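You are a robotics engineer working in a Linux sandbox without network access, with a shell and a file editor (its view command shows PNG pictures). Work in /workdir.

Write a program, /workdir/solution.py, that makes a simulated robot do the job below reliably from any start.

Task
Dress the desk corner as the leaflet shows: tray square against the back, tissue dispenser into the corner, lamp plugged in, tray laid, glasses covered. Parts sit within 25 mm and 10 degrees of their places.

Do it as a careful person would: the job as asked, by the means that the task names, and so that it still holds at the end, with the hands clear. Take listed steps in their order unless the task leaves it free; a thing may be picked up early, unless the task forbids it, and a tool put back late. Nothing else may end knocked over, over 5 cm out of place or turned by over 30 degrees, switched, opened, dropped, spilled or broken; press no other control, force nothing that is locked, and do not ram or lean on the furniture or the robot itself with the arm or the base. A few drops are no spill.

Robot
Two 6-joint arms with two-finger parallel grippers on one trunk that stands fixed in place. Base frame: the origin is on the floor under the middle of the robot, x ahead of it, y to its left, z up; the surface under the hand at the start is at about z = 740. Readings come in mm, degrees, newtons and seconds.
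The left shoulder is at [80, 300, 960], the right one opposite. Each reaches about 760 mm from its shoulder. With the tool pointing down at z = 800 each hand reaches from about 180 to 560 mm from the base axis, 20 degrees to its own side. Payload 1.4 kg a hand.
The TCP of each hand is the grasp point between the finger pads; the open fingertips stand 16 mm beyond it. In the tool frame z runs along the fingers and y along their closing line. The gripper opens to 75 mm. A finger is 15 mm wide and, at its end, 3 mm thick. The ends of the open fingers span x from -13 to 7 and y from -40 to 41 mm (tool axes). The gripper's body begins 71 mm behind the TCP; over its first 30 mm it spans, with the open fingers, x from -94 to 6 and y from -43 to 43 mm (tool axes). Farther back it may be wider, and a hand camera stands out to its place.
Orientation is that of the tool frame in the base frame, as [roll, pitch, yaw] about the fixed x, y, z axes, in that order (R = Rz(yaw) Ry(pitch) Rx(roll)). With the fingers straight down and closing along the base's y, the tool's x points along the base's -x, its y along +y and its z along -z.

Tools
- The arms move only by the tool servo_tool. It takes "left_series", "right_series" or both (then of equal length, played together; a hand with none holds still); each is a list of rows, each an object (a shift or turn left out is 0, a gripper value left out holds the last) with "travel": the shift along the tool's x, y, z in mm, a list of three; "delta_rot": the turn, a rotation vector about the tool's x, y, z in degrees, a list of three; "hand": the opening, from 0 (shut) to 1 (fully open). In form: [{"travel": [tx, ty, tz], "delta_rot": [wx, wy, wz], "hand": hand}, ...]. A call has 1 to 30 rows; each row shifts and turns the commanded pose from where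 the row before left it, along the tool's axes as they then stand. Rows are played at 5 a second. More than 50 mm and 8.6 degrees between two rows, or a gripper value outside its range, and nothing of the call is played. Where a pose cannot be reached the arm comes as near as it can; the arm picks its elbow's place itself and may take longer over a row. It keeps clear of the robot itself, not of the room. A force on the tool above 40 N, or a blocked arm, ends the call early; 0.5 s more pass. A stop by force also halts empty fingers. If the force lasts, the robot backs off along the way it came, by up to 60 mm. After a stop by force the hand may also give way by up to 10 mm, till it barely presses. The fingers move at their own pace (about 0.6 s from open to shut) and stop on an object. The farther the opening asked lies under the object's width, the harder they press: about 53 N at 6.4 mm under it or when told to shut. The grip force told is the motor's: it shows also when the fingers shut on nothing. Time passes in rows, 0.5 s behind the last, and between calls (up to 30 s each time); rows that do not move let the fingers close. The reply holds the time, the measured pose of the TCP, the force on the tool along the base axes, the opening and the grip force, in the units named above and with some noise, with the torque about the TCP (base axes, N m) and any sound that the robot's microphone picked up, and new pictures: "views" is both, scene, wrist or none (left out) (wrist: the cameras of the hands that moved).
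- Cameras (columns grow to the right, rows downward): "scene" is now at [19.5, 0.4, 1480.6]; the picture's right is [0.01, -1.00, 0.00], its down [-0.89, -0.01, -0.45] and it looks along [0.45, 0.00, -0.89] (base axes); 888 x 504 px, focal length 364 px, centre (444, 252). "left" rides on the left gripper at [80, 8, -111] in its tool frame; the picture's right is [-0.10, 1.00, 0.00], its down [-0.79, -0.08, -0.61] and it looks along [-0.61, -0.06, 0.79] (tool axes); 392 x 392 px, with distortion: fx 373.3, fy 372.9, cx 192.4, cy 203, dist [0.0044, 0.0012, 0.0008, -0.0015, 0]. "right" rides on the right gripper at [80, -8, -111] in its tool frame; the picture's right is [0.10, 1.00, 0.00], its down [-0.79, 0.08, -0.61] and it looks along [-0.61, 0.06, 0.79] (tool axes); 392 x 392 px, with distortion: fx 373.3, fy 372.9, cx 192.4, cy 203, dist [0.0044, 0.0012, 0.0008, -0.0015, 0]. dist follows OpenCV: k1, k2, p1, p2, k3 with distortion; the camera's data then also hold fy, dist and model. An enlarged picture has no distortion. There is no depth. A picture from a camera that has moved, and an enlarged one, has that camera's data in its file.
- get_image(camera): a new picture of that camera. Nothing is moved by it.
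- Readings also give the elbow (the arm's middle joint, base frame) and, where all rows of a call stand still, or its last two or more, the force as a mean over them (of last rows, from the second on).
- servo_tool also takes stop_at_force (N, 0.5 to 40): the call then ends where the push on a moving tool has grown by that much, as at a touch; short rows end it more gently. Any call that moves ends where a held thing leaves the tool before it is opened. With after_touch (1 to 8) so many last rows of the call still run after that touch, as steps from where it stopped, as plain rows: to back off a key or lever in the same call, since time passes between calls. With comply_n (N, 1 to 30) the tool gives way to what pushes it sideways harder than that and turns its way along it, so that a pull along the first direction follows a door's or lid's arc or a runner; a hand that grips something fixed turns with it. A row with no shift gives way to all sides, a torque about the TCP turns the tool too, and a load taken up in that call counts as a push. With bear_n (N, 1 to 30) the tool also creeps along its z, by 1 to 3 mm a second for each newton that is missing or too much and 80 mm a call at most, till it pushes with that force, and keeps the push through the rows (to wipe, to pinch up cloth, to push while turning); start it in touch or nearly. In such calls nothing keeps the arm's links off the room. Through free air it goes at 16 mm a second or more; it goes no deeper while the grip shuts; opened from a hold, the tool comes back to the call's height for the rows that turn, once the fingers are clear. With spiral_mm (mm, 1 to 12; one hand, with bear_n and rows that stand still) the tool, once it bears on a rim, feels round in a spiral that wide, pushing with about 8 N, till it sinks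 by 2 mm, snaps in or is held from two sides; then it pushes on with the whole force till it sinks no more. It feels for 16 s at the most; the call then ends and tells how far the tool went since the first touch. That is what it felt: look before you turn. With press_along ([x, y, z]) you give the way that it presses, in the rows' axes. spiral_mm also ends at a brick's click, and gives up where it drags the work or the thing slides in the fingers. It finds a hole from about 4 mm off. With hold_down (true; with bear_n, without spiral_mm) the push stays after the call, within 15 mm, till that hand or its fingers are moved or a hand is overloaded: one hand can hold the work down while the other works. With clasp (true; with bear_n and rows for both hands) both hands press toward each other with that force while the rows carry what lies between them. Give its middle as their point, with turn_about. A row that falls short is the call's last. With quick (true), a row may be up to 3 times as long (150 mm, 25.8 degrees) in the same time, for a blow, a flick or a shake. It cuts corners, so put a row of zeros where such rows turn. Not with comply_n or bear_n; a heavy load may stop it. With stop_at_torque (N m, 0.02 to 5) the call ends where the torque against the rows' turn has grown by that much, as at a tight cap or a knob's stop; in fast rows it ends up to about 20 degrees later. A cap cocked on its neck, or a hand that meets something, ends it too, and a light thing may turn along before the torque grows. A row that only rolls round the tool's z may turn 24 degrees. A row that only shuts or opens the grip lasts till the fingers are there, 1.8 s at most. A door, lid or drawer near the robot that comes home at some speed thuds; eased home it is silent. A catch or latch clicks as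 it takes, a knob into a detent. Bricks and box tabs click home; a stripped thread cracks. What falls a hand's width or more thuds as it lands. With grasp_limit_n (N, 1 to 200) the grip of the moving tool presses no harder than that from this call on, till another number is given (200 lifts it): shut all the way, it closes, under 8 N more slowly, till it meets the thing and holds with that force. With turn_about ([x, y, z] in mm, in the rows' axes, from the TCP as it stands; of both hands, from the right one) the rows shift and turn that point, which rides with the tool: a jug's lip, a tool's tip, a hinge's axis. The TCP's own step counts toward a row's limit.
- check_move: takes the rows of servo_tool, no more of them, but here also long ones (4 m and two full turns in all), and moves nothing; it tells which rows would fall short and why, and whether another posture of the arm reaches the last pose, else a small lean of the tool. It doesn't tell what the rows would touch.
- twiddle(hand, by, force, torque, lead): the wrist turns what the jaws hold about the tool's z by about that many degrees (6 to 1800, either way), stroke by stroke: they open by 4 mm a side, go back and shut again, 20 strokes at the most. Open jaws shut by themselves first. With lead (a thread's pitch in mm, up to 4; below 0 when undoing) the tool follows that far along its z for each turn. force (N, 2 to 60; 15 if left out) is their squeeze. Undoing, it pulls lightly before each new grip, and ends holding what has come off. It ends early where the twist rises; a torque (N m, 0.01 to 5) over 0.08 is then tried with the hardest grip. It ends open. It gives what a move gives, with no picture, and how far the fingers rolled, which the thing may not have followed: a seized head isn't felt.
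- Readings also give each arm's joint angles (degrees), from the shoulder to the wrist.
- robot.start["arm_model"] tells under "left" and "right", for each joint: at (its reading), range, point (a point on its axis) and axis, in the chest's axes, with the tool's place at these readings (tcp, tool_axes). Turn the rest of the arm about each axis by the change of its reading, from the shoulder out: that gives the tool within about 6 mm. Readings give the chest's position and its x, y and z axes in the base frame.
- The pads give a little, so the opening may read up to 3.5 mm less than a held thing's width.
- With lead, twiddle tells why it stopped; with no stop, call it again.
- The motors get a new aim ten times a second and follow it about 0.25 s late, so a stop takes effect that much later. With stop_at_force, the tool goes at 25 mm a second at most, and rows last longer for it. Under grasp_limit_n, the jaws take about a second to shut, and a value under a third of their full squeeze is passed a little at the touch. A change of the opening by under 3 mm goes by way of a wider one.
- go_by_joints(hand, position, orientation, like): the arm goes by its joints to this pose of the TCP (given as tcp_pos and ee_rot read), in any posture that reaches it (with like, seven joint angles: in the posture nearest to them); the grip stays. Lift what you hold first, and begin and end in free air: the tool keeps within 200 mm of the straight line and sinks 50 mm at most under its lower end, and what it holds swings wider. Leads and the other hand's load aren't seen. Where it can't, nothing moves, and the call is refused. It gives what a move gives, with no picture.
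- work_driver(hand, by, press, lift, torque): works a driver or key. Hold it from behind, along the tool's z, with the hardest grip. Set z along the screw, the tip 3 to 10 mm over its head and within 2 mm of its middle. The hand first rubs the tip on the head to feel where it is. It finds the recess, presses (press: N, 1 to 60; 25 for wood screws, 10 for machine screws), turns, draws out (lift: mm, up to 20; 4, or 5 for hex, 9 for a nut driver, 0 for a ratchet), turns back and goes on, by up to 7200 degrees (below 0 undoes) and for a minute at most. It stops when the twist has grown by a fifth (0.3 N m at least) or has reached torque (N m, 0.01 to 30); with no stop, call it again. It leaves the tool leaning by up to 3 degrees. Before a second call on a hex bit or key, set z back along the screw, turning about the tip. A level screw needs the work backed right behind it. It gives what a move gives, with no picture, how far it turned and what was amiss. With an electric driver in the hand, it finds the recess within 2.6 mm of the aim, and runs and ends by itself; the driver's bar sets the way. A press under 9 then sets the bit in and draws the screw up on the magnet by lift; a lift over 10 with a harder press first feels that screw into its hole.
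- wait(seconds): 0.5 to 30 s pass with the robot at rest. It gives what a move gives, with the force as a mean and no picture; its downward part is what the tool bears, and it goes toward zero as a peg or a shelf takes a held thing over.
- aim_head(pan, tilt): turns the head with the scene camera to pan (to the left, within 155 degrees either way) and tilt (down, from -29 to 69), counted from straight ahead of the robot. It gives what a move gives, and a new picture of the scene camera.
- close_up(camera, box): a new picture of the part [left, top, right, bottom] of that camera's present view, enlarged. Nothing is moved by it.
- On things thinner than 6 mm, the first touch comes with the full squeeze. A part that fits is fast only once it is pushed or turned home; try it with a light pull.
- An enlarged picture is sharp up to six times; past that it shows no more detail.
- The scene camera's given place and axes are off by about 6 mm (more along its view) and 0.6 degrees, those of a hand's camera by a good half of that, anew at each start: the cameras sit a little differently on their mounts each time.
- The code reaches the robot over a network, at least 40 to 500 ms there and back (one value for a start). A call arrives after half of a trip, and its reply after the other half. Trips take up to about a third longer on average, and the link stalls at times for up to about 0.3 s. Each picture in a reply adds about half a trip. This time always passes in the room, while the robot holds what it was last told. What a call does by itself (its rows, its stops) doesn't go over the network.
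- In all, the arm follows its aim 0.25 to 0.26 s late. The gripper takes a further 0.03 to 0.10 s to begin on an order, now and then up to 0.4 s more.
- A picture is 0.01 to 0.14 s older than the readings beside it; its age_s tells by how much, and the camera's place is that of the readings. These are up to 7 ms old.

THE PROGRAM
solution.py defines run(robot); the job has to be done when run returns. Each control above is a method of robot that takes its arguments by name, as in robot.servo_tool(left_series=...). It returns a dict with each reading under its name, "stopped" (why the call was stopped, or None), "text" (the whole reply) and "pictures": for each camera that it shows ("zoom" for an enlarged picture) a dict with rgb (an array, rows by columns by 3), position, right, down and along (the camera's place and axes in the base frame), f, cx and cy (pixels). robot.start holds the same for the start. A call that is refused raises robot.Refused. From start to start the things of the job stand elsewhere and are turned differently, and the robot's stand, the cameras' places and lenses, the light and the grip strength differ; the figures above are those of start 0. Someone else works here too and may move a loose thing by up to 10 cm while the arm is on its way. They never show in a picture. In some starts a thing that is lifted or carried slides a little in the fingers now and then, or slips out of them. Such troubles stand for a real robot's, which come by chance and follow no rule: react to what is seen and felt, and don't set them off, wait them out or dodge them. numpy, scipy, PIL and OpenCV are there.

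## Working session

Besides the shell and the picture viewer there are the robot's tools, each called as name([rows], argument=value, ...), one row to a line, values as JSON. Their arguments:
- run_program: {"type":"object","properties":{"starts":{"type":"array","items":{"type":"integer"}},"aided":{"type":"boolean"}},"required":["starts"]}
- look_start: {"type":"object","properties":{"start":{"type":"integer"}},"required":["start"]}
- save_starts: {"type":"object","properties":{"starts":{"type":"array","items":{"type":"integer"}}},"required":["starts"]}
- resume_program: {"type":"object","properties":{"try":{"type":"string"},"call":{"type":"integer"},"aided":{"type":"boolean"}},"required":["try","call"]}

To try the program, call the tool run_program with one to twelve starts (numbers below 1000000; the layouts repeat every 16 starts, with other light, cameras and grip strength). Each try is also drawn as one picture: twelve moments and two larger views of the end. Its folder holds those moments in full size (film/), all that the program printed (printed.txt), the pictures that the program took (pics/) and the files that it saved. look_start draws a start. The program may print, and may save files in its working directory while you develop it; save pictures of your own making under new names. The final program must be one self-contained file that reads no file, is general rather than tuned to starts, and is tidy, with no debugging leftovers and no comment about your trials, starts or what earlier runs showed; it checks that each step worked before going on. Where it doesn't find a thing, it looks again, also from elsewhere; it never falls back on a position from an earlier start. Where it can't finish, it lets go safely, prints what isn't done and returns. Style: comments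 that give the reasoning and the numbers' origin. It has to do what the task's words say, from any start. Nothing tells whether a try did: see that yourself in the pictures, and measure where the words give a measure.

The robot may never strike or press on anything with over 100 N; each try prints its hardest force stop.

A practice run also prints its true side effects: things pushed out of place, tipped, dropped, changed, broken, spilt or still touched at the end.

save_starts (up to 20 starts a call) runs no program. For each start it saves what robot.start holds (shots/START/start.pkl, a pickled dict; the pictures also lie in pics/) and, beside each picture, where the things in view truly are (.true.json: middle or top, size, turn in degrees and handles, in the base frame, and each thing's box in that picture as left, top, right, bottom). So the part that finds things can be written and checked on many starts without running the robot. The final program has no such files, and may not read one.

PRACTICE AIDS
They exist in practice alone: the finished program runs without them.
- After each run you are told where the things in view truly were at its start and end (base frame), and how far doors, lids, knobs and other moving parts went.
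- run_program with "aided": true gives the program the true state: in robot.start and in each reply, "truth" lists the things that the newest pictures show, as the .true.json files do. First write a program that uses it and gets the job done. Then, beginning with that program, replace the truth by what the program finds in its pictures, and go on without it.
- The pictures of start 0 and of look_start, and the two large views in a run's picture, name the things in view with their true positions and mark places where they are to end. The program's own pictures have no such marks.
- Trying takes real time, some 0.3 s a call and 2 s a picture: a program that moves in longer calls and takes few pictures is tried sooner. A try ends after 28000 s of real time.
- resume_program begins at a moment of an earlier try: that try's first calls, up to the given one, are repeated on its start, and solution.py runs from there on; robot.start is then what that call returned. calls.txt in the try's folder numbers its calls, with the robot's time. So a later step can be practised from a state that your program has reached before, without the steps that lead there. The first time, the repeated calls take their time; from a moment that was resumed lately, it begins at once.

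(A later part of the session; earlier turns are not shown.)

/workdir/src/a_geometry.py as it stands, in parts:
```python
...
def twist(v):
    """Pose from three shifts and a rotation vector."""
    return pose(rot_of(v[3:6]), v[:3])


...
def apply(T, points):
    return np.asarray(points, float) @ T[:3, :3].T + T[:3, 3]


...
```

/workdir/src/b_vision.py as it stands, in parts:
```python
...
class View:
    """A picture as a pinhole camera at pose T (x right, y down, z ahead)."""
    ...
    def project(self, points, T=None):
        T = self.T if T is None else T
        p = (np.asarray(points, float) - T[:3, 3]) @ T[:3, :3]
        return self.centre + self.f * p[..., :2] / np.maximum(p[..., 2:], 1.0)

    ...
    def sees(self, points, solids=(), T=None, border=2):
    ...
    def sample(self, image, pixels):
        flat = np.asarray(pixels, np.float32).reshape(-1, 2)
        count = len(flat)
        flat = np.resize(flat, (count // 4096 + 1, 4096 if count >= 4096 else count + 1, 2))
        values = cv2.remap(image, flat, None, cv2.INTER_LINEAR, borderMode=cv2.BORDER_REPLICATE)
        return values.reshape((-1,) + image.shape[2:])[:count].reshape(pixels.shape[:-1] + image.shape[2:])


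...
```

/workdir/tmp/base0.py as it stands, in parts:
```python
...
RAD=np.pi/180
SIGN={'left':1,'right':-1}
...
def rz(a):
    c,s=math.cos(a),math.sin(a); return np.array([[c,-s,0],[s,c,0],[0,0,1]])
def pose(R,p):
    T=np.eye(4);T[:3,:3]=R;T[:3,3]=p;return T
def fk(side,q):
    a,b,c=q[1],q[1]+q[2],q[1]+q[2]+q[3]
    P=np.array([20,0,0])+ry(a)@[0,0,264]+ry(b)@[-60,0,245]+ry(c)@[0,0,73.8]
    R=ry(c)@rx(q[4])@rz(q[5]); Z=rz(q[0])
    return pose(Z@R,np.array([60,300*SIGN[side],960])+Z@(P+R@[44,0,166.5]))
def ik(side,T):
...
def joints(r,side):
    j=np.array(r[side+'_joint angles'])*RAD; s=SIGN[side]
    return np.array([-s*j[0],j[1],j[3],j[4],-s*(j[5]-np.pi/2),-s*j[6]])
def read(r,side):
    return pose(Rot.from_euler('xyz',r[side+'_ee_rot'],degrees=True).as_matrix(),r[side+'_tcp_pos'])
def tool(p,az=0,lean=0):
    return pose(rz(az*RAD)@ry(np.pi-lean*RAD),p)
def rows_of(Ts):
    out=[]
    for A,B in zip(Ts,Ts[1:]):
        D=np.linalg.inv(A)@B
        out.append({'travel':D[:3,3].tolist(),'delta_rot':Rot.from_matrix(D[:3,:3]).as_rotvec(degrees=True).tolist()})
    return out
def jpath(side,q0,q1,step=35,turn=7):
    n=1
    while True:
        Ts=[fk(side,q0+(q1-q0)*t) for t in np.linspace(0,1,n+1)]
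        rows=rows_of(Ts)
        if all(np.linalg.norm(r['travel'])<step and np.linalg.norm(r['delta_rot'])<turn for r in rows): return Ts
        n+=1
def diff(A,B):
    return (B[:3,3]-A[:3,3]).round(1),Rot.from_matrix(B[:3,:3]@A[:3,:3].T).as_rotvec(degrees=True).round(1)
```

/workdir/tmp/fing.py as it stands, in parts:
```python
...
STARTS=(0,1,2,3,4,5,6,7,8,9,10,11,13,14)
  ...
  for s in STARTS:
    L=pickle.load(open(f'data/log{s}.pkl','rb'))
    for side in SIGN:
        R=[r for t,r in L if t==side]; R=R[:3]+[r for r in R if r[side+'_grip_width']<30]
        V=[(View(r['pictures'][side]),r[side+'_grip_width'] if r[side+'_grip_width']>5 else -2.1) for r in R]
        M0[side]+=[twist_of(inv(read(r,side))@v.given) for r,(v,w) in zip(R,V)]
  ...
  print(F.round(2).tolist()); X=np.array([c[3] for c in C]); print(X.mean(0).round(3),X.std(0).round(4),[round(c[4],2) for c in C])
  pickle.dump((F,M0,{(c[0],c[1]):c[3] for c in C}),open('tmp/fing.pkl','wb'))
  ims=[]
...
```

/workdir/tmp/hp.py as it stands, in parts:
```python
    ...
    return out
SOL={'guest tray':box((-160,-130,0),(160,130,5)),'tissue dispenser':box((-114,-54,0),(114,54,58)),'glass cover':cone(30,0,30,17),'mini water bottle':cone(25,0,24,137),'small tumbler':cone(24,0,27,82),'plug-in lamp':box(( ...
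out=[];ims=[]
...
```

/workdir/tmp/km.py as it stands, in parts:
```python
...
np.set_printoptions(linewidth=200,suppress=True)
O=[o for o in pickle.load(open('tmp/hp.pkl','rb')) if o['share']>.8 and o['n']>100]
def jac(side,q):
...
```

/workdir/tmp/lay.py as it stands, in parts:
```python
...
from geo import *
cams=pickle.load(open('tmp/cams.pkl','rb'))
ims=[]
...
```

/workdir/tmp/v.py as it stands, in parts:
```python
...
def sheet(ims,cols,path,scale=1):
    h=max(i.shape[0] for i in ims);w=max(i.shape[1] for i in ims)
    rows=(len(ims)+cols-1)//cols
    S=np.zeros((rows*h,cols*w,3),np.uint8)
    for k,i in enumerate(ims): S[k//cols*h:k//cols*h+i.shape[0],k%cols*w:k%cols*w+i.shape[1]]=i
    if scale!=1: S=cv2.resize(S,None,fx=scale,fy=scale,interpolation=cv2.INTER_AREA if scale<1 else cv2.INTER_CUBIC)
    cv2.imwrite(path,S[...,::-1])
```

View /workdir/tmp/a.png

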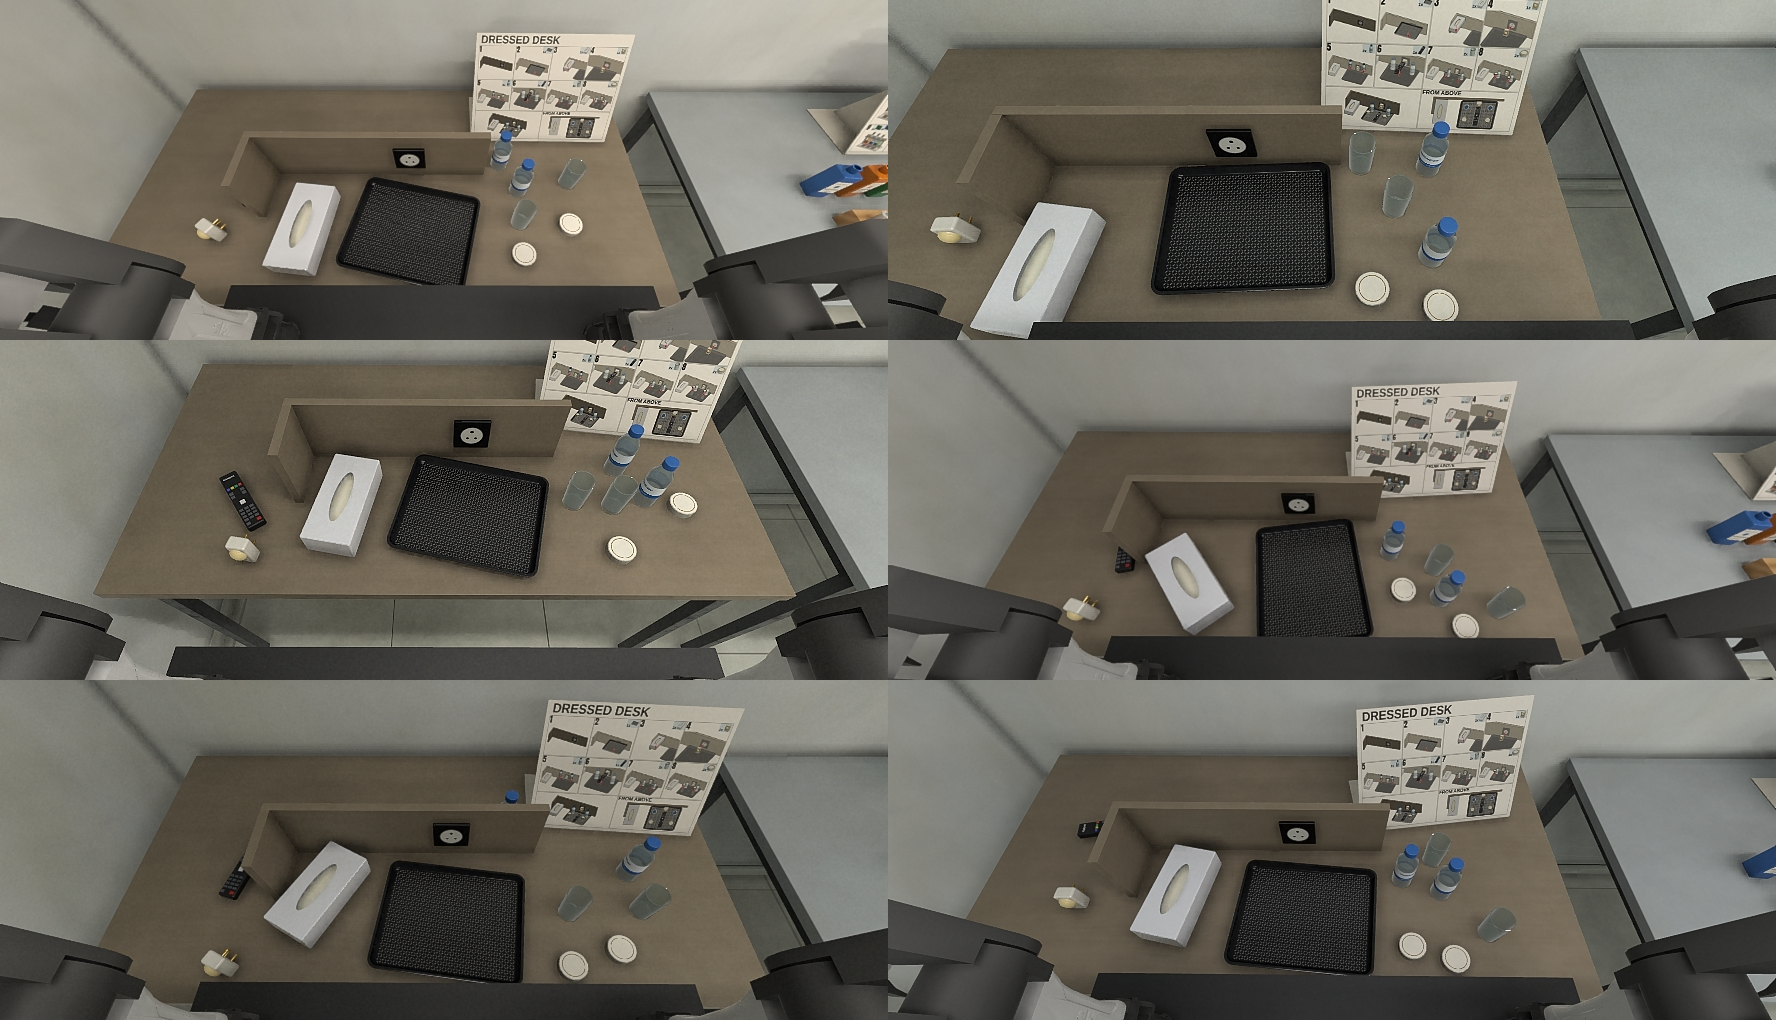

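View /workdir/tmp/b.png

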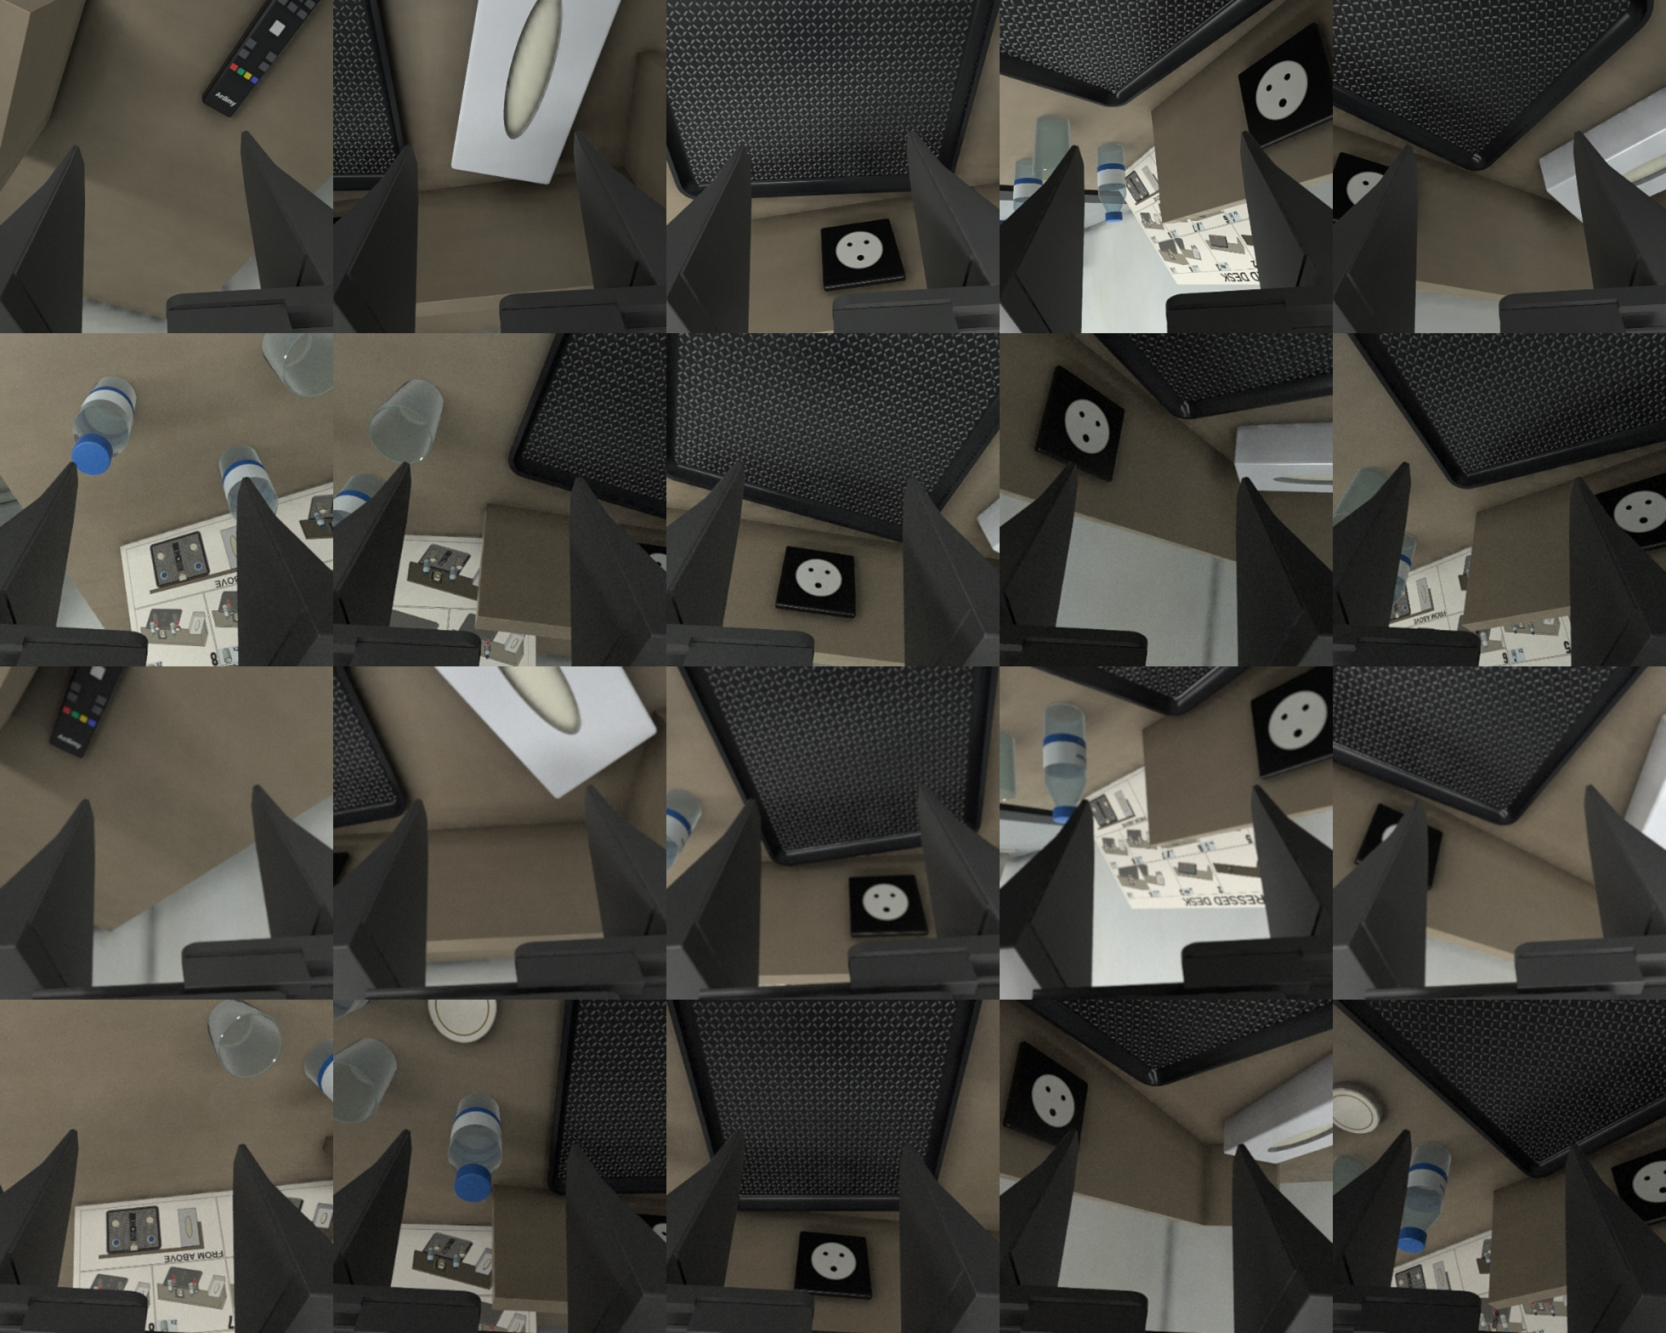

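```bash
cd /workdir && cat > tmp/col.py <<'E'
import sys;sys.path.insert(0,'tmp')
from fing import *
np.set_printoptions(linewidth=200,suppress=True,precision=2)
cams=pickle.load(open('tmp/cams.pkl','rb'))
F,M0,MX=pickle.load(open('tmp/fing.pkl','rb')); H=pickle.load(open('tmp/hp.pkl','rb'))
pts={'guest tray':{'rim':(0,-127,15),'floor':(30,10,3)},'tissue dispenser':{'top':(0,38,58),'slot':(0,0,52)},'glass cover':{'top':(0,0,17)},'mini water bottle':{'cap':(0,0,137)},'small tumbler':{'mid':(0,0,40),'low':(0,0,5)},'plug-in lamp':{'top':(0,0,62),'dome':(-24,0,38)},'television handset':{'body':(-55,0,18),'white':(14.4,0,19),'red':(77,11,19)}}
def feat(l): return np.stack([l.mean(-1),l[...,0]-l[...,2],l[...,1]-(l[...,0]+l[...,2])/2],-1)
acc={};ims=[]
for s in STARTS:
    L=pickle.load(open(f'data/log{s}.pkl','rb')); C=cams[s]
    v=View([r for t,r in L if t=='scene'][0]['pictures']['scene']); v.T=v.given@twist(C['cam'])
    g=np.stack(np.meshgrid(np.arange(-330,0,10.),np.arange(-600,700,10.),[0.]),-1).reshape(-1,3); g=apply(C['corner'],g)
    f=feat(v.sample(v.log,v.project(g))); wood=np.median(f[f[:,1]>np.median(f[:,1])],0); acc.setdefault('wood abs',[]).append(wood)
    for w in [View(r['pictures']['zoom'],v.T) for t,r in L if t=='tile']:
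      for n,T in C['things']:
        for k,p in pts[n].items():
            p=apply(T,[p])
            if w.sees(p)[0]: acc.setdefault(n[-6:]+k,[]).append(feat(w.sample(cv2.blur(w.log,(3,3)),w.project(p)))[0]-wood)
    for o in H:
        if o['s']==s and o['share']>.8 and o['n']>100:
            r=[r for t,r in L if t==o['side']][o['k']]; w=View(r['pictures'][o['side']],o['T0']@twist(o['x'])@M0[o['side']]@twist(MX[s,o['side']]))
            f=feat(w.log[::4,::4]).reshape(-1,3); f=f[f[:,1]>np.percentile(f[:,1],90)-.08]; acc.setdefault('hand wood',[]).append(np.median(f,0))
    if s in(0,2,4,6,9,13):
        g=np.stack(np.meshgrid(np.arange(1100,-900,-4.),np.arange(450,-500,-4.),[0.]),-1)[:,:,0][...,[1,0,2]]
        im=v.sample(v.rgb,v.project(apply(C['corner'],g)))
        for y in range(1000,-900,-200): cv2.putText(im,str(y),((1100-y)//4,10),0,.3,(255,0,0)); im[:,(1100-y)//4][::4]=255
        for x in range(400,-500,-100): cv2.putText(im,str(x),(0,(450-x)//4),0,.3,(255,0,0)); im[(450-x)//4][::4]=255
        ims.append(im)
for k,a in acc.items(): print(k,len(a),*np.percentile(a,[10,50,90],axis=0).T)
sheet(ims,2,'tmp/a.png',1.7)
E
python3 tmp/col.py
```

```text
wood abs 14 [4.7  4.75 4.82] [0.19 0.23 0.29] [0.01 0.03 0.04]
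pensertop 28 [0.57 0.6  0.65] [-0.23 -0.23 -0.22] [-0.03 -0.03 -0.03]
penserslot 28 [0.57 0.59 0.63] [-0.11 -0.1  -0.1 ] [0.01 0.01 0.01]
andsetbody 12 [-0.82 -0.78 -0.12] [-0.23 -0.22  0.01] [-0.03 -0.02  0.  ]
andsetwhite 12 [-0.09  0.43  0.49] [-0.2  -0.19  0.01] [-0.02 -0.02 -0.  ]
andsetred 14 [-0.4  -0.31 -0.1 ] [-0.    0.69  0.76] [-0.44 -0.42  0.  ]
n lamptop 14 [0.54 0.56 0.58] [-0.15 -0.14 -0.14] [-0.01 -0.01 -0.01]
n lampdome 14 [0.31 0.38 0.45] [0.14 0.16 0.16] [0.07 0.07 0.08]
t trayrim 18 [-1.11 -0.94 -0.79] [-0.27 -0.25 -0.23] [-0.04 -0.03 -0.02]
t trayfloor 18 [-0.74 -0.69 -0.63] [-0.23 -0.22 -0.21] [-0.03 -0.03 -0.02]
umblermid 43 [-0.06 -0.02  0.13] [-0.22 -0.21 -0.19] [0.02 0.03 0.03]
umblerlow 44 [-0.06 -0.03  0.03] [-0.21 -0.2  -0.2 ] [0.01 0.02 0.03]
 covertop 50 [0.63 0.68 0.71] [-0.14 -0.13 -0.12] [-0.01 -0.01 -0.  ]
bottlecap 46 [-0.    0.02  0.07] [-1.08 -1.07 -1.05] [-0.02 -0.01 -0.01]
hand wood 171 [4.46 4.6  4.77] [0.18 0.23 0.27] [0.02 0.04 0.04]
```

View /workdir/tmp/a.png

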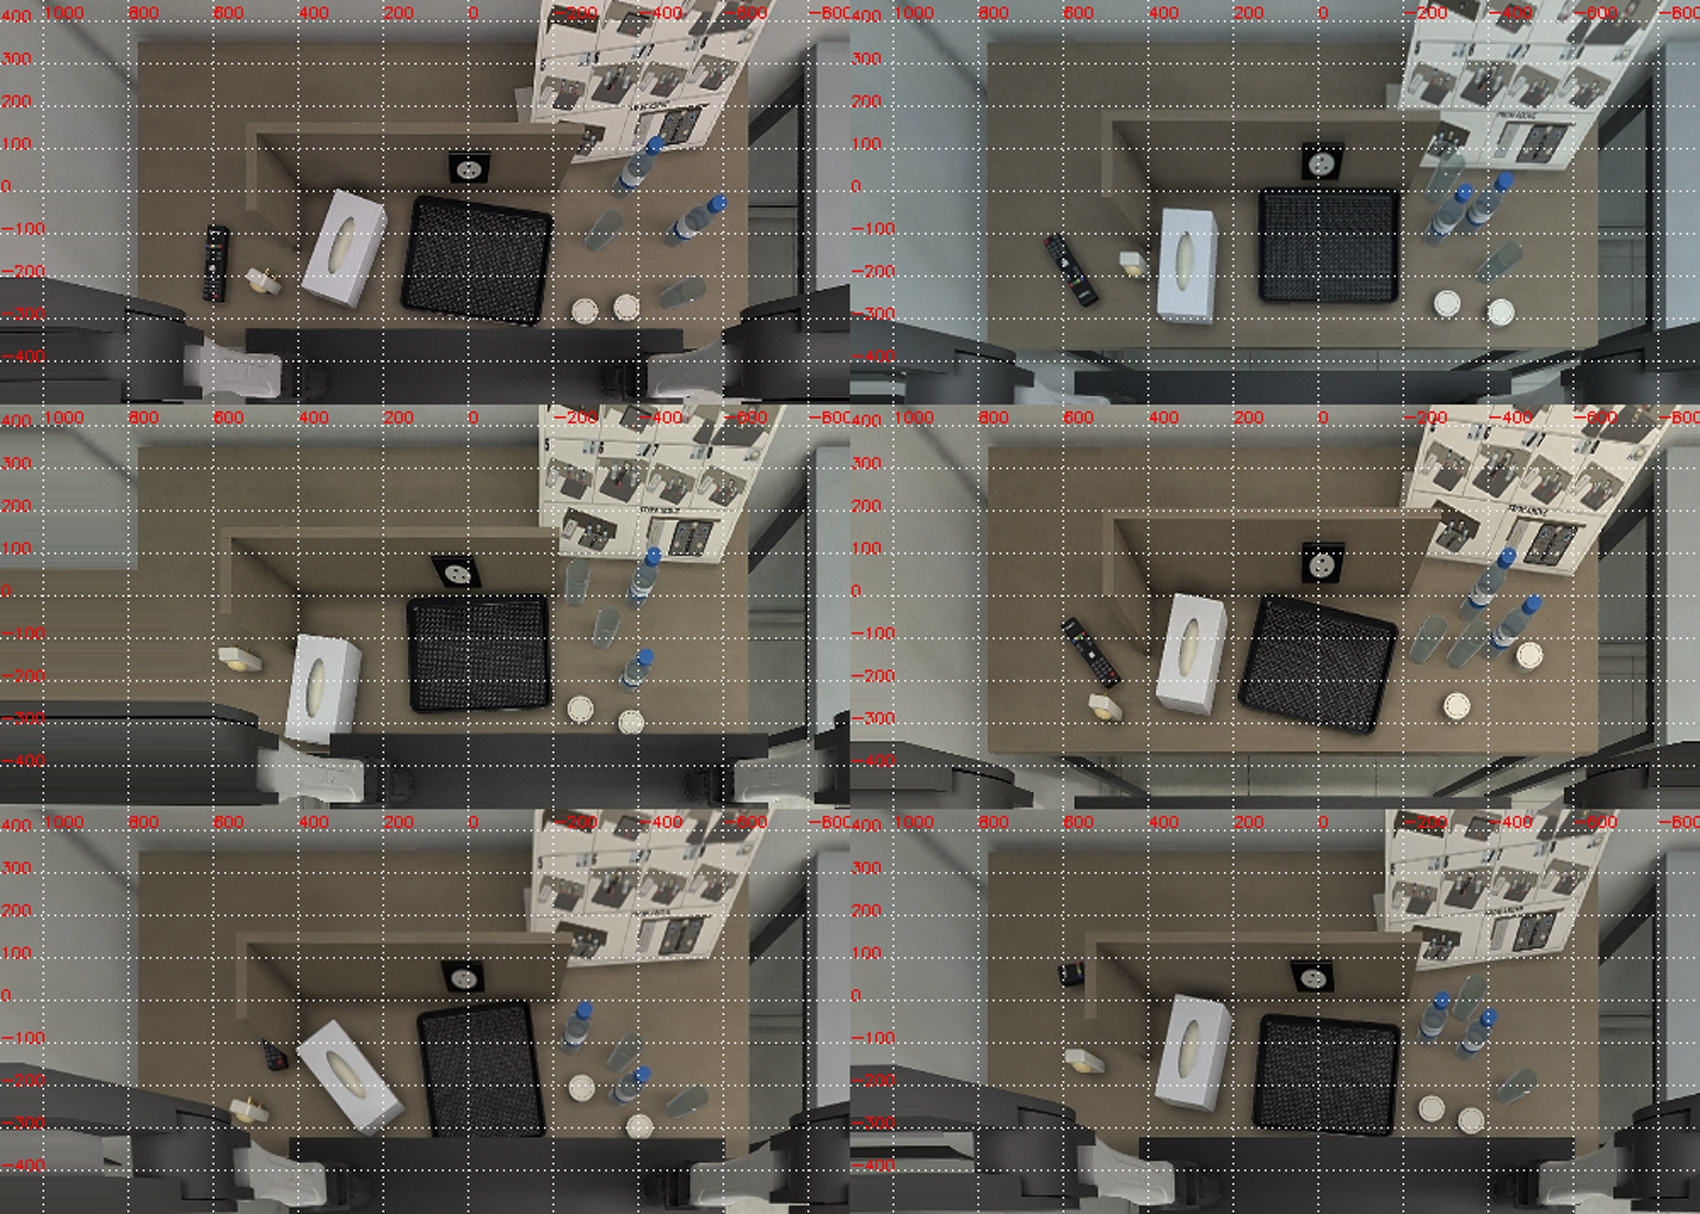

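```bash
cd /workdir
cat tmp/base0.py > solution.py; cat >> solution.py <<'E'
def run(robot):
    r=robot.start; tr={t['name']:t for t in r['truth']}
    cmd={s:read(r,s) for s in SIGN}
    np.set_printoptions(suppress=True,linewidth=200)
    log=[]
    def send(side,Ts,hand=None,pad=0,**k):
        nonlocal r
        rows=rows_of([cmd[side]]+Ts)+[{} for _ in range(pad)]
        if hand is not None: rows[0]['hand']=hand
        for i in range(0,len(rows),30): r=robot.servo_tool(**{side+'_series':rows[i:i+30]},**k)
        cmd[side]=Ts[-1]
        if r['stopped']: print('STOP',r['stopped'],'|',r['text'][:300]); cmd[side]=read(r,side)
    def go(side,T,**k): send(side,jpath(side,joints(r,side),ik(side,T))[1:],**k)
    def lin(side,T,n,**k):
        A=cmd[side]; v=Rot.from_matrix(A[:3,:3].T@T[:3,:3]).as_rotvec()
        send(side,[pose(A[:3,:3]@Rot.from_rotvec(v*t).as_matrix(),A[:3,3]+t*(T[:3,3]-A[:3,3])) for t in np.arange(1,n+1)/n],**k)
    def show(tag,side,name=None):
        t=[(t['centre'],t['yaw'],t['tilt']) for t in robot.get_image(camera='scene')['truth'] if t['name']==name] if name else ''
        print(tag,r[side+'_tcp_pos'],*diff(cmd[side],read(r,side)),r[side+'_wrist_force'],r[side+'_grip_width'],t)
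    def sync(side,T):
        nonlocal r
        r=robot.go_by_joints(hand=side,position=T[:3,3].tolist(),orientation=Rot.from_matrix(T[:3,:3]).as_euler('xyz',degrees=True).tolist()); cmd[side]=T
    rng=np.random.default_rng(0)
    for side in SIGN:
      s=SIGN[side]
      sync(side,tool([300,300*s,1020],0,0)); show('sync',side)
      for p,az,lean in(([260,250*s,940],0,0),([430,120*s,980],-25*s,15),([600,100*s,1000],-15*s,50)):
        T=tool(p,az,lean); go(side,T,pad=1); q=ik(side,T); qc=q.copy(); log.append((side,'big',qc.copy(),ik(side,read(r,side))))
        for k in range(16):
            qc=qc+rng.normal(0,.7,6)*RAD*(1 if k%3 else 2)-(qc-q)*.3; n=[1,3,1,5][k%4]
            lin(side,fk(side,qc),n,pad=[1,1,3,1][k%4]); log.append((side,n,qc.copy(),ik(side,read(r,side))))
            if k%4==0: r=robot.wait(seconds=1); log.append((side,'wait',qc.copy(),ik(side,read(r,side))))
      send(side,jpath(side,joints(r,side),np.array([120*s,-10,95,80,0,0])*RAD)[1:]); show('park',side)
    pickle.dump(log,open('lag.pkl','wb'))
    robot.aim_head(pan=0,tilt=60)
    t=tr['guest tray']; c=np.array(t['centre'],float); yaw=(t['yaw']+45)%90-45
    half=133.5 if abs((t['yaw']+90)%180-90)<45 else 164
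    side='right'; g=c+rz(yaw*RAD)@[-40,-half+4,0]
    go(side,tool([g[0],g[1],900],yaw,15),hand=.5)
    lin(side,tool([g[0],g[1],790],yaw,15),6,views='wrist'); lin(side,tool([g[0],g[1],745],yaw,15),15,stop_at_force=8); show('down',side,'guest tray')
    lin(side,pose(cmd[side][:3,:3],cmd[side][:3,3]+[0,0,3]),1,pad=1); show('up3',side)
    lin(side,cmd[side],1,hand=0,pad=4,views='wrist'); show('shut',side,'guest tray')
    def about(deg,d,n):
        nonlocal c
        X=pose(rz(deg*RAD),c-rz(deg*RAD)@c); A=cmd[side]; Ts=[]
        for t in np.arange(1,n+1)/n: R=rz(deg*t*RAD); Ts.append(pose(R,c-R@c+t*np.array(d))@A)
        send(side,Ts,pad=2); c=c+d; show(f'{deg} {d}',side,'guest tray')
    about(0,[-40,0,0],8); about(-12,[0,0,0],8); about(12,[0,0,0],8); about(0,[0,30,0],6); about(0,[30,0,0],6); about(0,[0,0,10],4); about(0,[0,0,20],4);about(0,[0,0,-30],6)
    lin(side,cmd[side],1,hand=.5,pad=3); lin(side,pose(cmd[side][:3,:3],cmd[side][:3,3]+[0,0,100]),5); show('end',side,'guest tray')
E
```

```text
(no output)
```

run_program(starts=[3,7], aided=true)

```text
start 3: the program ran to its end; ended at 248 s after 159 calls; force stops 0; side effects: none; picture: runs/010_start3/film.png
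truly, at the start (base frame, mm): guest tray middle [391.0, -9.0, 749.0], turned -95.0 degrees; tissue dispenser middle [359.0, 296.0, 769.0], turned -31.0 degrees; mini water bottle middle [421.0, -245.0, 808.0], turned -174.0 degrees; small tumbler middle [377.0, -492.0, 781.0], turned 132.0 degrees; glass cover middle [281.0, -263.0, 748.0], turned 105.0 degrees; mini water bottle middle [504.0, -350.0, 808.0], turned -107.0 degrees; small tumbler middle [384.0, -408.0, 781.0], turned -176.0 degrees; glass cover middle [291.0, -394.0, 748.0], turned -94.0 degrees; television handset middle [419.0, 492.0, 749.0], turned -49.0 degrees; plug-in lamp middle [279.0, 452.0, 771.0], turned -105.0 degrees
truly, at the end (base frame, mm): guest tray middle [379.0, 37.0, 749.0], turned -84.0 degrees; tissue dispenser middle [358.0, 307.0, 769.0], turned -27.0 degrees; mini water bottle middle [421.0, -245.0, 808.0], turned -174.0 degrees; small tumbler middle [377.0, -492.0, 781.0], turned 132.0 degrees; glass cover middle [281.0, -263.0, 748.0], turned 105.0 degrees; mini water bottle middle [504.0, -350.0, 808.0], turned -107.0 degrees; small tumbler middle [384.0, -408.0, 781.0], turned -176.0 degrees; glass cover middle [291.0, -394.0, 748.0], turned -94.0 degrees; television handset middle [419.0, 492.0, 749.0], turned -49.0 degrees; plug-in lamp middle [279.0, 452.0, 771.0], turned -105.0 degrees
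sync [300.0, 298.9, 1020.5] [ 0.  -1.1  0.5] [-0.2  0.1 -0.4] [4.5, -0.6, 2.9] 75.1 
park [-56.6, 502.9, 1057.2] [-0.3  1.4 -0.4] [ 0.1  0.3 -0.2] [-0.7, 0.9, -0.1] 75.1 
sync [301.3, -299.1, 1021.3] [1.3 0.9 1.3] [-0.2 -0.2 -0. ] [0.0, -0.3, 1.9] 75.1 
park [-56.2, -502.7, 1058.5] [ 0.1 -1.2  0.9] [-0.4  0.1  0.2] [-0.6, -2.7, 0.8] 75.1 
STOP stopped in row 14 (right hand): the force on the tool changed by as much as was asked; the commanded pose now lies on the row's line, as far along as the tool got | time_s: 222.3
left_tcp_pos: [-56.7, 501.2, 1056.5]
left_ee_rot: [179.8, 15.0, -60.2]
left_wrist_force: [-0.6, 0.7, -0.5]
left_wrist_torque: [-0.01, -0.01, -0.01]
left_grip_width: 75.1
left_grasp_force: 0.1
left_joint angles: [-120.0, -10.1, 0.0, 95.4, 79.7, 90.2, -0.1]
left_elbow: [73.1, 276.9, 1220
down [338.3, -163.8, 759.3] [0. 0. 0.] [0. 0. 0.] [1.8, 0.9, 1.0] 38.0 [([391.0, -9.0, 749.0], -95.0, 0)]
up3 [338.1, -163.9, 759.7] [-0.2 -0.1 -2.6] [ 0.  -0.  -0.1] [1.7, 1.1, -1.4] 38.0 
shut [337.8, -158.4, 761.2] [-0.5  5.4 -1.1] [1.8 0.3 0.1] [-0.3, -0.9, -1.2] 12.4 [([393.0, -5.0, 750.0], -95.0, 0)]
0 [-40, 0, 0] [310.2, -150.7, 766.0] [11.9 13.1  3.7] [ 4.2 -1.4 -2.1] [3.0, 0.3, 0.2] 11.5 [([377.0, -1.0, 752.0], -99.0, 1)]
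-12 [0, 0, 0] [306.3, -148.5, 765.9] [39.   1.   3.6] [ 4.1 -1.8  9.3] [1.9, -0.3, -0.7] 11.5 [([374.0, 1.0, 752.0], -99.0, 1)]
12 [0, 0, 0] [336.9, -154.4, 767.2] [38.6  9.4  4.9] [ 4.9 -1.9  8. ] [-2.1, 0.2, 0.6] 11.3 [([376.0, 6.0, 752.0], -89.0, 1)]
0 [0, 30, 0] [329.1, -132.8, 766.0] [30.8  1.   3.7] [ 3.6 -1.1  8.7] [-1.5, -2.6, 1.7] 11.5 [([365.0, 26.0, 752.0], -88.0, 1)]
0 [30, 0, 0] [351.4, -126.6, 764.7] [23.1  7.2  2.4] [ 3.1  0.  10.8] [-2.3, -1.7, 1.7] 11.7 [([377.0, 36.0, 751.0], -85.0, 1)]
0 [0, 0, 10] [351.9, -126.7, 770.6] [23.6  7.1 -1.7] [ 3.1  0.1 10.8] [0.1, 0.3, -1.0] 11.5 [([377.0, 36.0, 753.0], -85.0, 2)]
0 [0, 0, 20] [352.6, -126.6, 790.3] [24.3  7.2 -2. ] [ 3.2  0.1 10.8] [-1.4, -0.2, 0.2] 10.6 [([377.0, 36.0, 763.0], -85.0, 5)]
0 [0, 0, -30] [354.0, -125.1, 765.9] [25.7  8.7  3.6] [ 3.3 -0.1 10.9] [-1.7, -0.9, 2.3] 11.3 [([379.0, 37.0, 751.0], -84.0, 1)]
end [349.7, -137.1, 857.2] [21.4 -3.3 -5.1] [ 0.1  0.8 10.8] [0.5, 0.3, -2.3] 37.3 [([379.0, 37.0, 749.0], -84.0, 0)]

start 7: the program ran to its end; ended at 261 s after 159 calls; force stops 0; side effects: none; picture: runs/010_start7/film.png
truly, at the start (base frame, mm): guest tray middle [461.0, -4.0, 749.0], turned -86.0 degrees; tissue dispenser middle [410.0, 266.0, 769.0], turned -6.0 degrees; mini water bottle middle [422.0, -263.0, 808.0], turned -46.0 degrees; small tumbler middle [572.0, -278.0, 781.0], turned -147.0 degrees; glass cover middle [320.0, -305.0, 748.0], turned -116.0 degrees; mini water bottle middle [450.0, -479.0, 808.0], turned -89.0 degrees; small tumbler middle [464.0, -402.0, 781.0], turned -76.0 degrees; glass cover middle [315.0, -436.0, 748.0], turned 176.0 degrees; television handset middle [456.0, 549.0, 749.0], turned -76.0 degrees; plug-in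 lamp middle [337.0, 451.0, 771.0], turned -90.0 degrees
truly, at the end (base frame, mm): guest tray middle [448.0, 36.0, 749.0], turned -85.0 degrees; tissue dispenser middle [410.0, 269.0, 769.0], turned -4.0 degrees; mini water bottle middle [422.0, -263.0, 808.0], turned -46.0 degrees; small tumbler middle [572.0, -278.0, 781.0], turned -147.0 degrees; glass cover middle [320.0, -305.0, 748.0], turned -116.0 degrees; small tumbler middle [464.0, -402.0, 781.0], turned -76.0 degrees; glass cover middle [315.0, -436.0, 748.0], turned 176.0 degrees; television handset middle [456.0, 549.0, 749.0], turned -76.0 degrees; plug-in lamp middle [337.0, 451.0, 771.0], turned -90.0 degrees; leaflet middle [783.0, -404.0, 873.0], turned -88.0 degrees
sync [300.7, 298.8, 1020.0] [ 0.7 -1.2  0. ] [-0.3  0.2 -0.3] [2.6, 0.6, 1.3] 75.0 
park [-57.0, 504.4, 1057.0] [-0.7  2.9 -0.6] [ 0.2  0.5 -0.1] [-0.6, 2.1, 0.1] 75.0 
sync [301.8, -299.8, 1019.4] [ 1.8  0.2 -0.6] [ 0.2 -0.3  0.1] [2.9, -0.3, 2.1] 75.0 
park [-58.1, -503.1, 1058.3] [-1.8 -1.6  0.7] [-0.   0.   0.1] [-1.6, -4.6, 4.0] 75.0 
STOP stopped in row 13 (right hand): the force on the tool changed by as much as was asked; the commanded pose now lies on the row's line, as far along as the tool got | time_s: 232.2
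left_tcp_pos: [-57.2, 503.0, 1056.4]
left_ee_rot: [-180.0, 15.3, -59.9]
left_wrist_force: [0.1, 0.4, -0.9]
left_wrist_torque: [0.0, 0.01, 0.0]
left_grip_width: 75.0
left_grasp_force: 0.0
left_joint angles: [-120.1, -10.0, 0.0, 95.3, 79.4, 90.0, 0.0]
left_elbow: [72.8, 278.1, 1220.0]
ri
down [431.8, -165.8, 759.7] [0. 0. 0.] [0. 0. 0.] [-1.0, 0.6, 0.4] 37.9 [([461.0, -4.0, 749.0], -86.0, 0)]
up3 [430.8, -166.2, 759.9] [-1.  -0.4 -2.8] [-0.   0.2  0.1] [0.3, 0.8, -1.1] 37.9 
shut [430.7, -162.0, 761.4] [-1.1  3.8 -1.3] [1.4 0.6 0.3] [-0.3, 0.4, 0.6] 12.5 [([461.0, -1.0, 749.0], -86.0, 0)]
0 [-40, 0, 0] [399.3, -159.3, 765.4] [7.5 6.5 2.7] [ 3.1 -0.7 -1.9] [3.6, -0.5, -0.6] 11.9 [([441.0, -2.0, 751.0], -90.0, 1)]
-12 [0, 0, 0] [361.1, -146.0, 765.1] [ 2.3 10.2  2.4] [3.8 0.3 1.3] [1.7, -0.3, -0.9] 11.8 [([421.0, 6.0, 751.0], -97.0, 1)]
12 [0, 0, 0] [398.1, -153.6, 767.9] [ 6.3 12.2  5.2] [ 3.9 -1.1 -1.6] [-0.9, 0.3, 2.3] 11.3 [([438.0, 6.0, 752.0], -89.0, 1)]
0 [0, 30, 0] [397.2, -127.4, 767.9] [5.4 8.4 5.2] [ 3.6 -0.7 -0.6] [-1.1, -1.9, 1.7] 11.5 [([434.0, 31.0, 752.0], -88.0, 1)]
0 [30, 0, 0] [418.5, -126.2, 765.4] [-3.3  9.6  2.7] [3.  0.6 0.7] [-3.3, -0.9, 0.5] 11.6 [([445.0, 36.0, 751.0], -85.0, 1)]
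0 [0, 0, 10] [419.6, -126.5, 770.3] [-2.2  9.3 -2.4] [2.8 0.8 0.6] [-0.8, 0.8, -0.6] 11.5 [([446.0, 36.0, 753.0], -85.0, 2)]
0 [0, 0, 20] [419.8, -126.4, 790.0] [-2.   9.4 -2.7] [2.9 0.8 0.8] [-0.7, 0.4, 0.8] 10.6 [([447.0, 35.0, 762.0], -85.0, 5)]
0 [0, 0, -30] [420.9, -126.0, 768.0] [-0.9  9.8  5.3] [3.  0.3 0.7] [-2.2, 0.1, 2.2] 11.2 [([448.0, 36.0, 752.0], -85.0, 1)]
end [417.5, -135.8, 859.9] [-4.3  0.  -2.8] [-0.1  0.4  0.2] [-0.3, -1.7, -4.6] 37.2 [([448.0, 36.0, 749.0], -85.0, 0)]
```

```bash
cd /workdir && tail -22 runs/010_start3/calls.txt | cut -c1-330; cat > tmp/lag.py <<'E'
import pickle,numpy as np
np.set_printoptions(linewidth=220,suppress=True,precision=2)
D=np.pi/180
for s in(3,7):
  L=pickle.load(open(f'runs/010_start{s}/lag.pkl','rb'))
  for side in('left','right'):
    A=[l for l in L if l[0]==side]
    c=np.array([l[2] for l in A])/D; q=np.array([l[3] for l in A])/D; k=[l[1] for l in A]
    w=[i for i in range(len(A)) if k[i]=='wait']
    print(s,side,'creep in wait',np.abs(q[w]-q[np.array(w)-1]).mean(0))
    for g in range(3):
        I=[i for i in range(g*21+1,g*21+21) if k[i]!='wait']; out=[]
        for j in range(6):
            dq=q[I,j]-q[np.array(I)-1,j]; e=c[I,j]-q[I,j]; m=np.abs(dq)>.15
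            X=np.c_[np.sign(dq[m]),np.ones(m.sum())]; b=np.linalg.lstsq(X,e[m],rcond=None)[0]
            out.append('%.2f %+.2f ~%.2f'%(b[0],b[1],np.std(e[m]-X@b)))
        print('  ',' | '.join(out))
    if s==3 and side=='right':
        for i in range(21,42): print(k[i],(c[i]-q[i-1])[:4],(c[i]-q[i])[:4])
E
python3 tmp/lag.py
```

```text
138 223.5 s servo_tool
139 225.4 s servo_tool
140 225.6 s get_image
141 228.3 s servo_tool
142 228.4 s get_image
143 229.5 s servo_tool
144 229.7 s get_image
145 232.4 s servo_tool
146 232.5 s get_image
147 234.8 s servo_tool
148 235.0 s get_image
149 237.3 s servo_tool
150 237.4 s get_image
151 239.3 s servo_tool
152 239.5 s get_image
153 241.4 s servo_tool
154 241.5 s get_image
155 243.8 s servo_tool
156 243.9 s get_image
157 245.7 s servo_tool
158 247.3 s servo_tool
159 247.4 s get_image
3 left creep in wait [0.03 0.03 0.05 0.06 0.01 0.03]
   0.14 +0.01 ~0.10 | 0.24 -0.01 ~0.12 | 0.18 -0.04 ~0.13 | 0.20 -0.07 ~0.09 | 0.16 +0.00 ~0.09 | 0.08 +0.03 ~0.20
   0.24 +0.06 ~0.10 | 0.24 -0.09 ~0.18 | 0.05 -0.01 ~0.36 | 0.09 -0.05 ~0.24 | 0.19 +0.02 ~0.14 | 0.19 +0.12 ~0.14
   0.19 +0.04 ~0.12 | 0.47 +0.05 ~0.25 | -0.21 -0.49 ~0.31 | 0.15 +0.19 ~0.31 | 0.12 +0.05 ~0.17 | 0.18 +0.10 ~0.15
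3 right creep in wait [0.02 0.03 0.04 0.03 0.01 0.01]
   0.18 -0.02 ~0.11 | 0.25 +0.00 ~0.19 | 0.22 -0.09 ~0.13 | 0.24 -0.03 ~0.13 | 0.27 +0.04 ~0.15 | 0.09 +0.06 ~0.12
   0.15 +0.01 ~0.08 | 0.35 -0.05 ~0.18 | 0.11 -0.00 ~0.21 | 0.17 -0.09 ~0.13 | 0.22 +0.02 ~0.17 | 0.14 -0.02 ~0.13
   0.14 +0.02 ~0.10 | 0.46 +0.12 ~0.05 | 0.22 -0.08 ~0.31 | 0.02 -0.13 ~0.27 | 0.24 +0.04 ~0.17 | 0.20 +0.02 ~0.13
big [ 13.57  28.65 -46.23   3.67] [-0.24  0.19  0.18 -0.06]
1 [-1.36 -0.5  -1.19 -0.93] [-0.3  -0.57  0.31 -0.52]
wait [-0.3  -0.57  0.31 -0.52] [-0.29 -0.6   0.38 -0.56]
3 [ 0.6  -0.73  0.64 -0.71] [ 0.2  -0.38  0.14 -0.26]
1 [ 1.38 -0.9   0.72  0.35] [ 0.09 -0.45  0.09  0.13]
5 [-2.21  2.92 -1.64  1.54] [-0.02  0.56 -0.45  0.19]
1 [0.12 0.06 0.26 0.66] [ 0.   -0.06  0.32  0.03]
wait [ 0.   -0.06  0.32  0.03] [ 0.01 -0.05  0.31  0.04]
3 [-0.16 -0.38  0.46  0.13] [-0.06 -0.2  -0.21  0.21]
1 [-1.73  1.38  1.72 -0.68] [-0.15  0.02  0.16 -0.18]
5 [-0.03 -0.92  0.75 -1.04] [ 0.   -0.49  0.06 -0.08]
1 [ 1.55 -0.66 -0.39  0.73] [ 0.16 -0.55  0.13 -0.13]
wait [ 0.16 -0.55  0.13 -0.13] [ 0.16 -0.55  0.11 -0.1 ]
3 [ 0.49 -1.81  0.95  1.19] [ 0.19 -0.49  0.21  0.24]
1 [ 1.27  0.29 -0.63 -0.26] [ 0.11  0.14 -0.21 -0.22]
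5 [ 0.32  0.08  0.17 -0.72] [ 0.15  0.11  0.14 -0.27]
1 [-1.17  1.42 -0.3   0.56] [-0.03  0.06 -0.02 -0.03]
wait [-0.03  0.06 -0.02 -0.03] [-0.01  0.04 -0.   -0.04]
3 [-0.42  0.12  0.55 -0.33] [-0.23  0.07  0.32 -0.25]
1 [ 0.01 -0.92 -1.79 -1.29] [-0.09 -0.39 -0.33 -0.26]
5 [ 0.51  1.12 -0.6  -0.74] [ 0.22  0.57 -0.21 -0.24]
7 left creep in wait [0.01 0.03 0.06 0.05 0.01 0.01]
   0.20 +0.09 ~0.17 | 0.23 -0.04 ~0.15 | 0.20 +0.05 ~0.16 | 0.24 -0.15 ~0.17 | 0.21 -0.06 ~0.07 | 0.03 +0.13 ~0.15
   0.14 +0.05 ~0.14 | 0.32 -0.03 ~0.19 | 0.17 -0.10 ~0.28 | 0.02 +0.00 ~0.15 | 0.22 -0.04 ~0.15 | 0.19 +0.11 ~0.10
   0.21 +0.08 ~0.10 | 0.32 +0.01 ~0.22 | 0.01 -0.31 ~0.34 | 0.06 +0.12 ~0.34 | 0.20 +0.06 ~0.20 | 0.19 +0.05 ~0.08
7 right creep in wait [0.02 0.04 0.07 0.06 0.04 0.03]
   0.17 +0.01 ~0.21 | 0.22 +0.06 ~0.15 | 0.21 -0.15 ~0.16 | 0.20 -0.02 ~0.20 | 0.17 -0.03 ~0.13 | 0.09 +0.05 ~0.14
   0.15 +0.07 ~0.14 | 0.30 +0.03 ~0.22 | 0.12 -0.09 ~0.34 | 0.09 -0.12 ~0.18 | 0.22 -0.01 ~0.14 | 0.19 +0.05 ~0.21
   0.14 +0.03 ~0.07 | 0.51 +0.38 ~0.23 | 0.22 -0.38 ~0.41 | 0.03 +0.07 ~0.30 | 0.16 -0.05 ~0.18 | 0.20 +0.05 ~0.08
```

```bash
cd /workdir && python3 - <<'E'
s=open('solution.py').read()
s=s.replace("if r['stopped']: print('STOP',r['stopped'],'|',r['text'][:300]); cmd[side]=read(r,side)","""extra=[l for l in r['text'].split('\\n') if not l.startswith(('left_','right_','time_s','chest','head'))]
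        if extra: print('TEXT',extra)
        if r['stopped']: print('STOP',r['stopped']); cmd[side]=read(r,side)""")
s=s.replace("for p,az,lean in(([260,250*s,940],0,0),([430,120*s,980],-25*s,15),([600,100*s,1000],-15*s,50)):","for p,az,lean in():")
s=s.replace("    lin(side,cmd[side],1,hand=.5,pad=3);","    print(list(r));lin(side,cmd[side],1,hand=.5,pad=3);")
s=s.replace("about(0,[0,30,0],6); about(0,[30,0,0],6); about(0,[0,0,10],4); about(0,[0,0,20],4);about(0,[0,0,-30],6)","")
open('solution.py','w').write(s)
E
```

```text
(no output)
```

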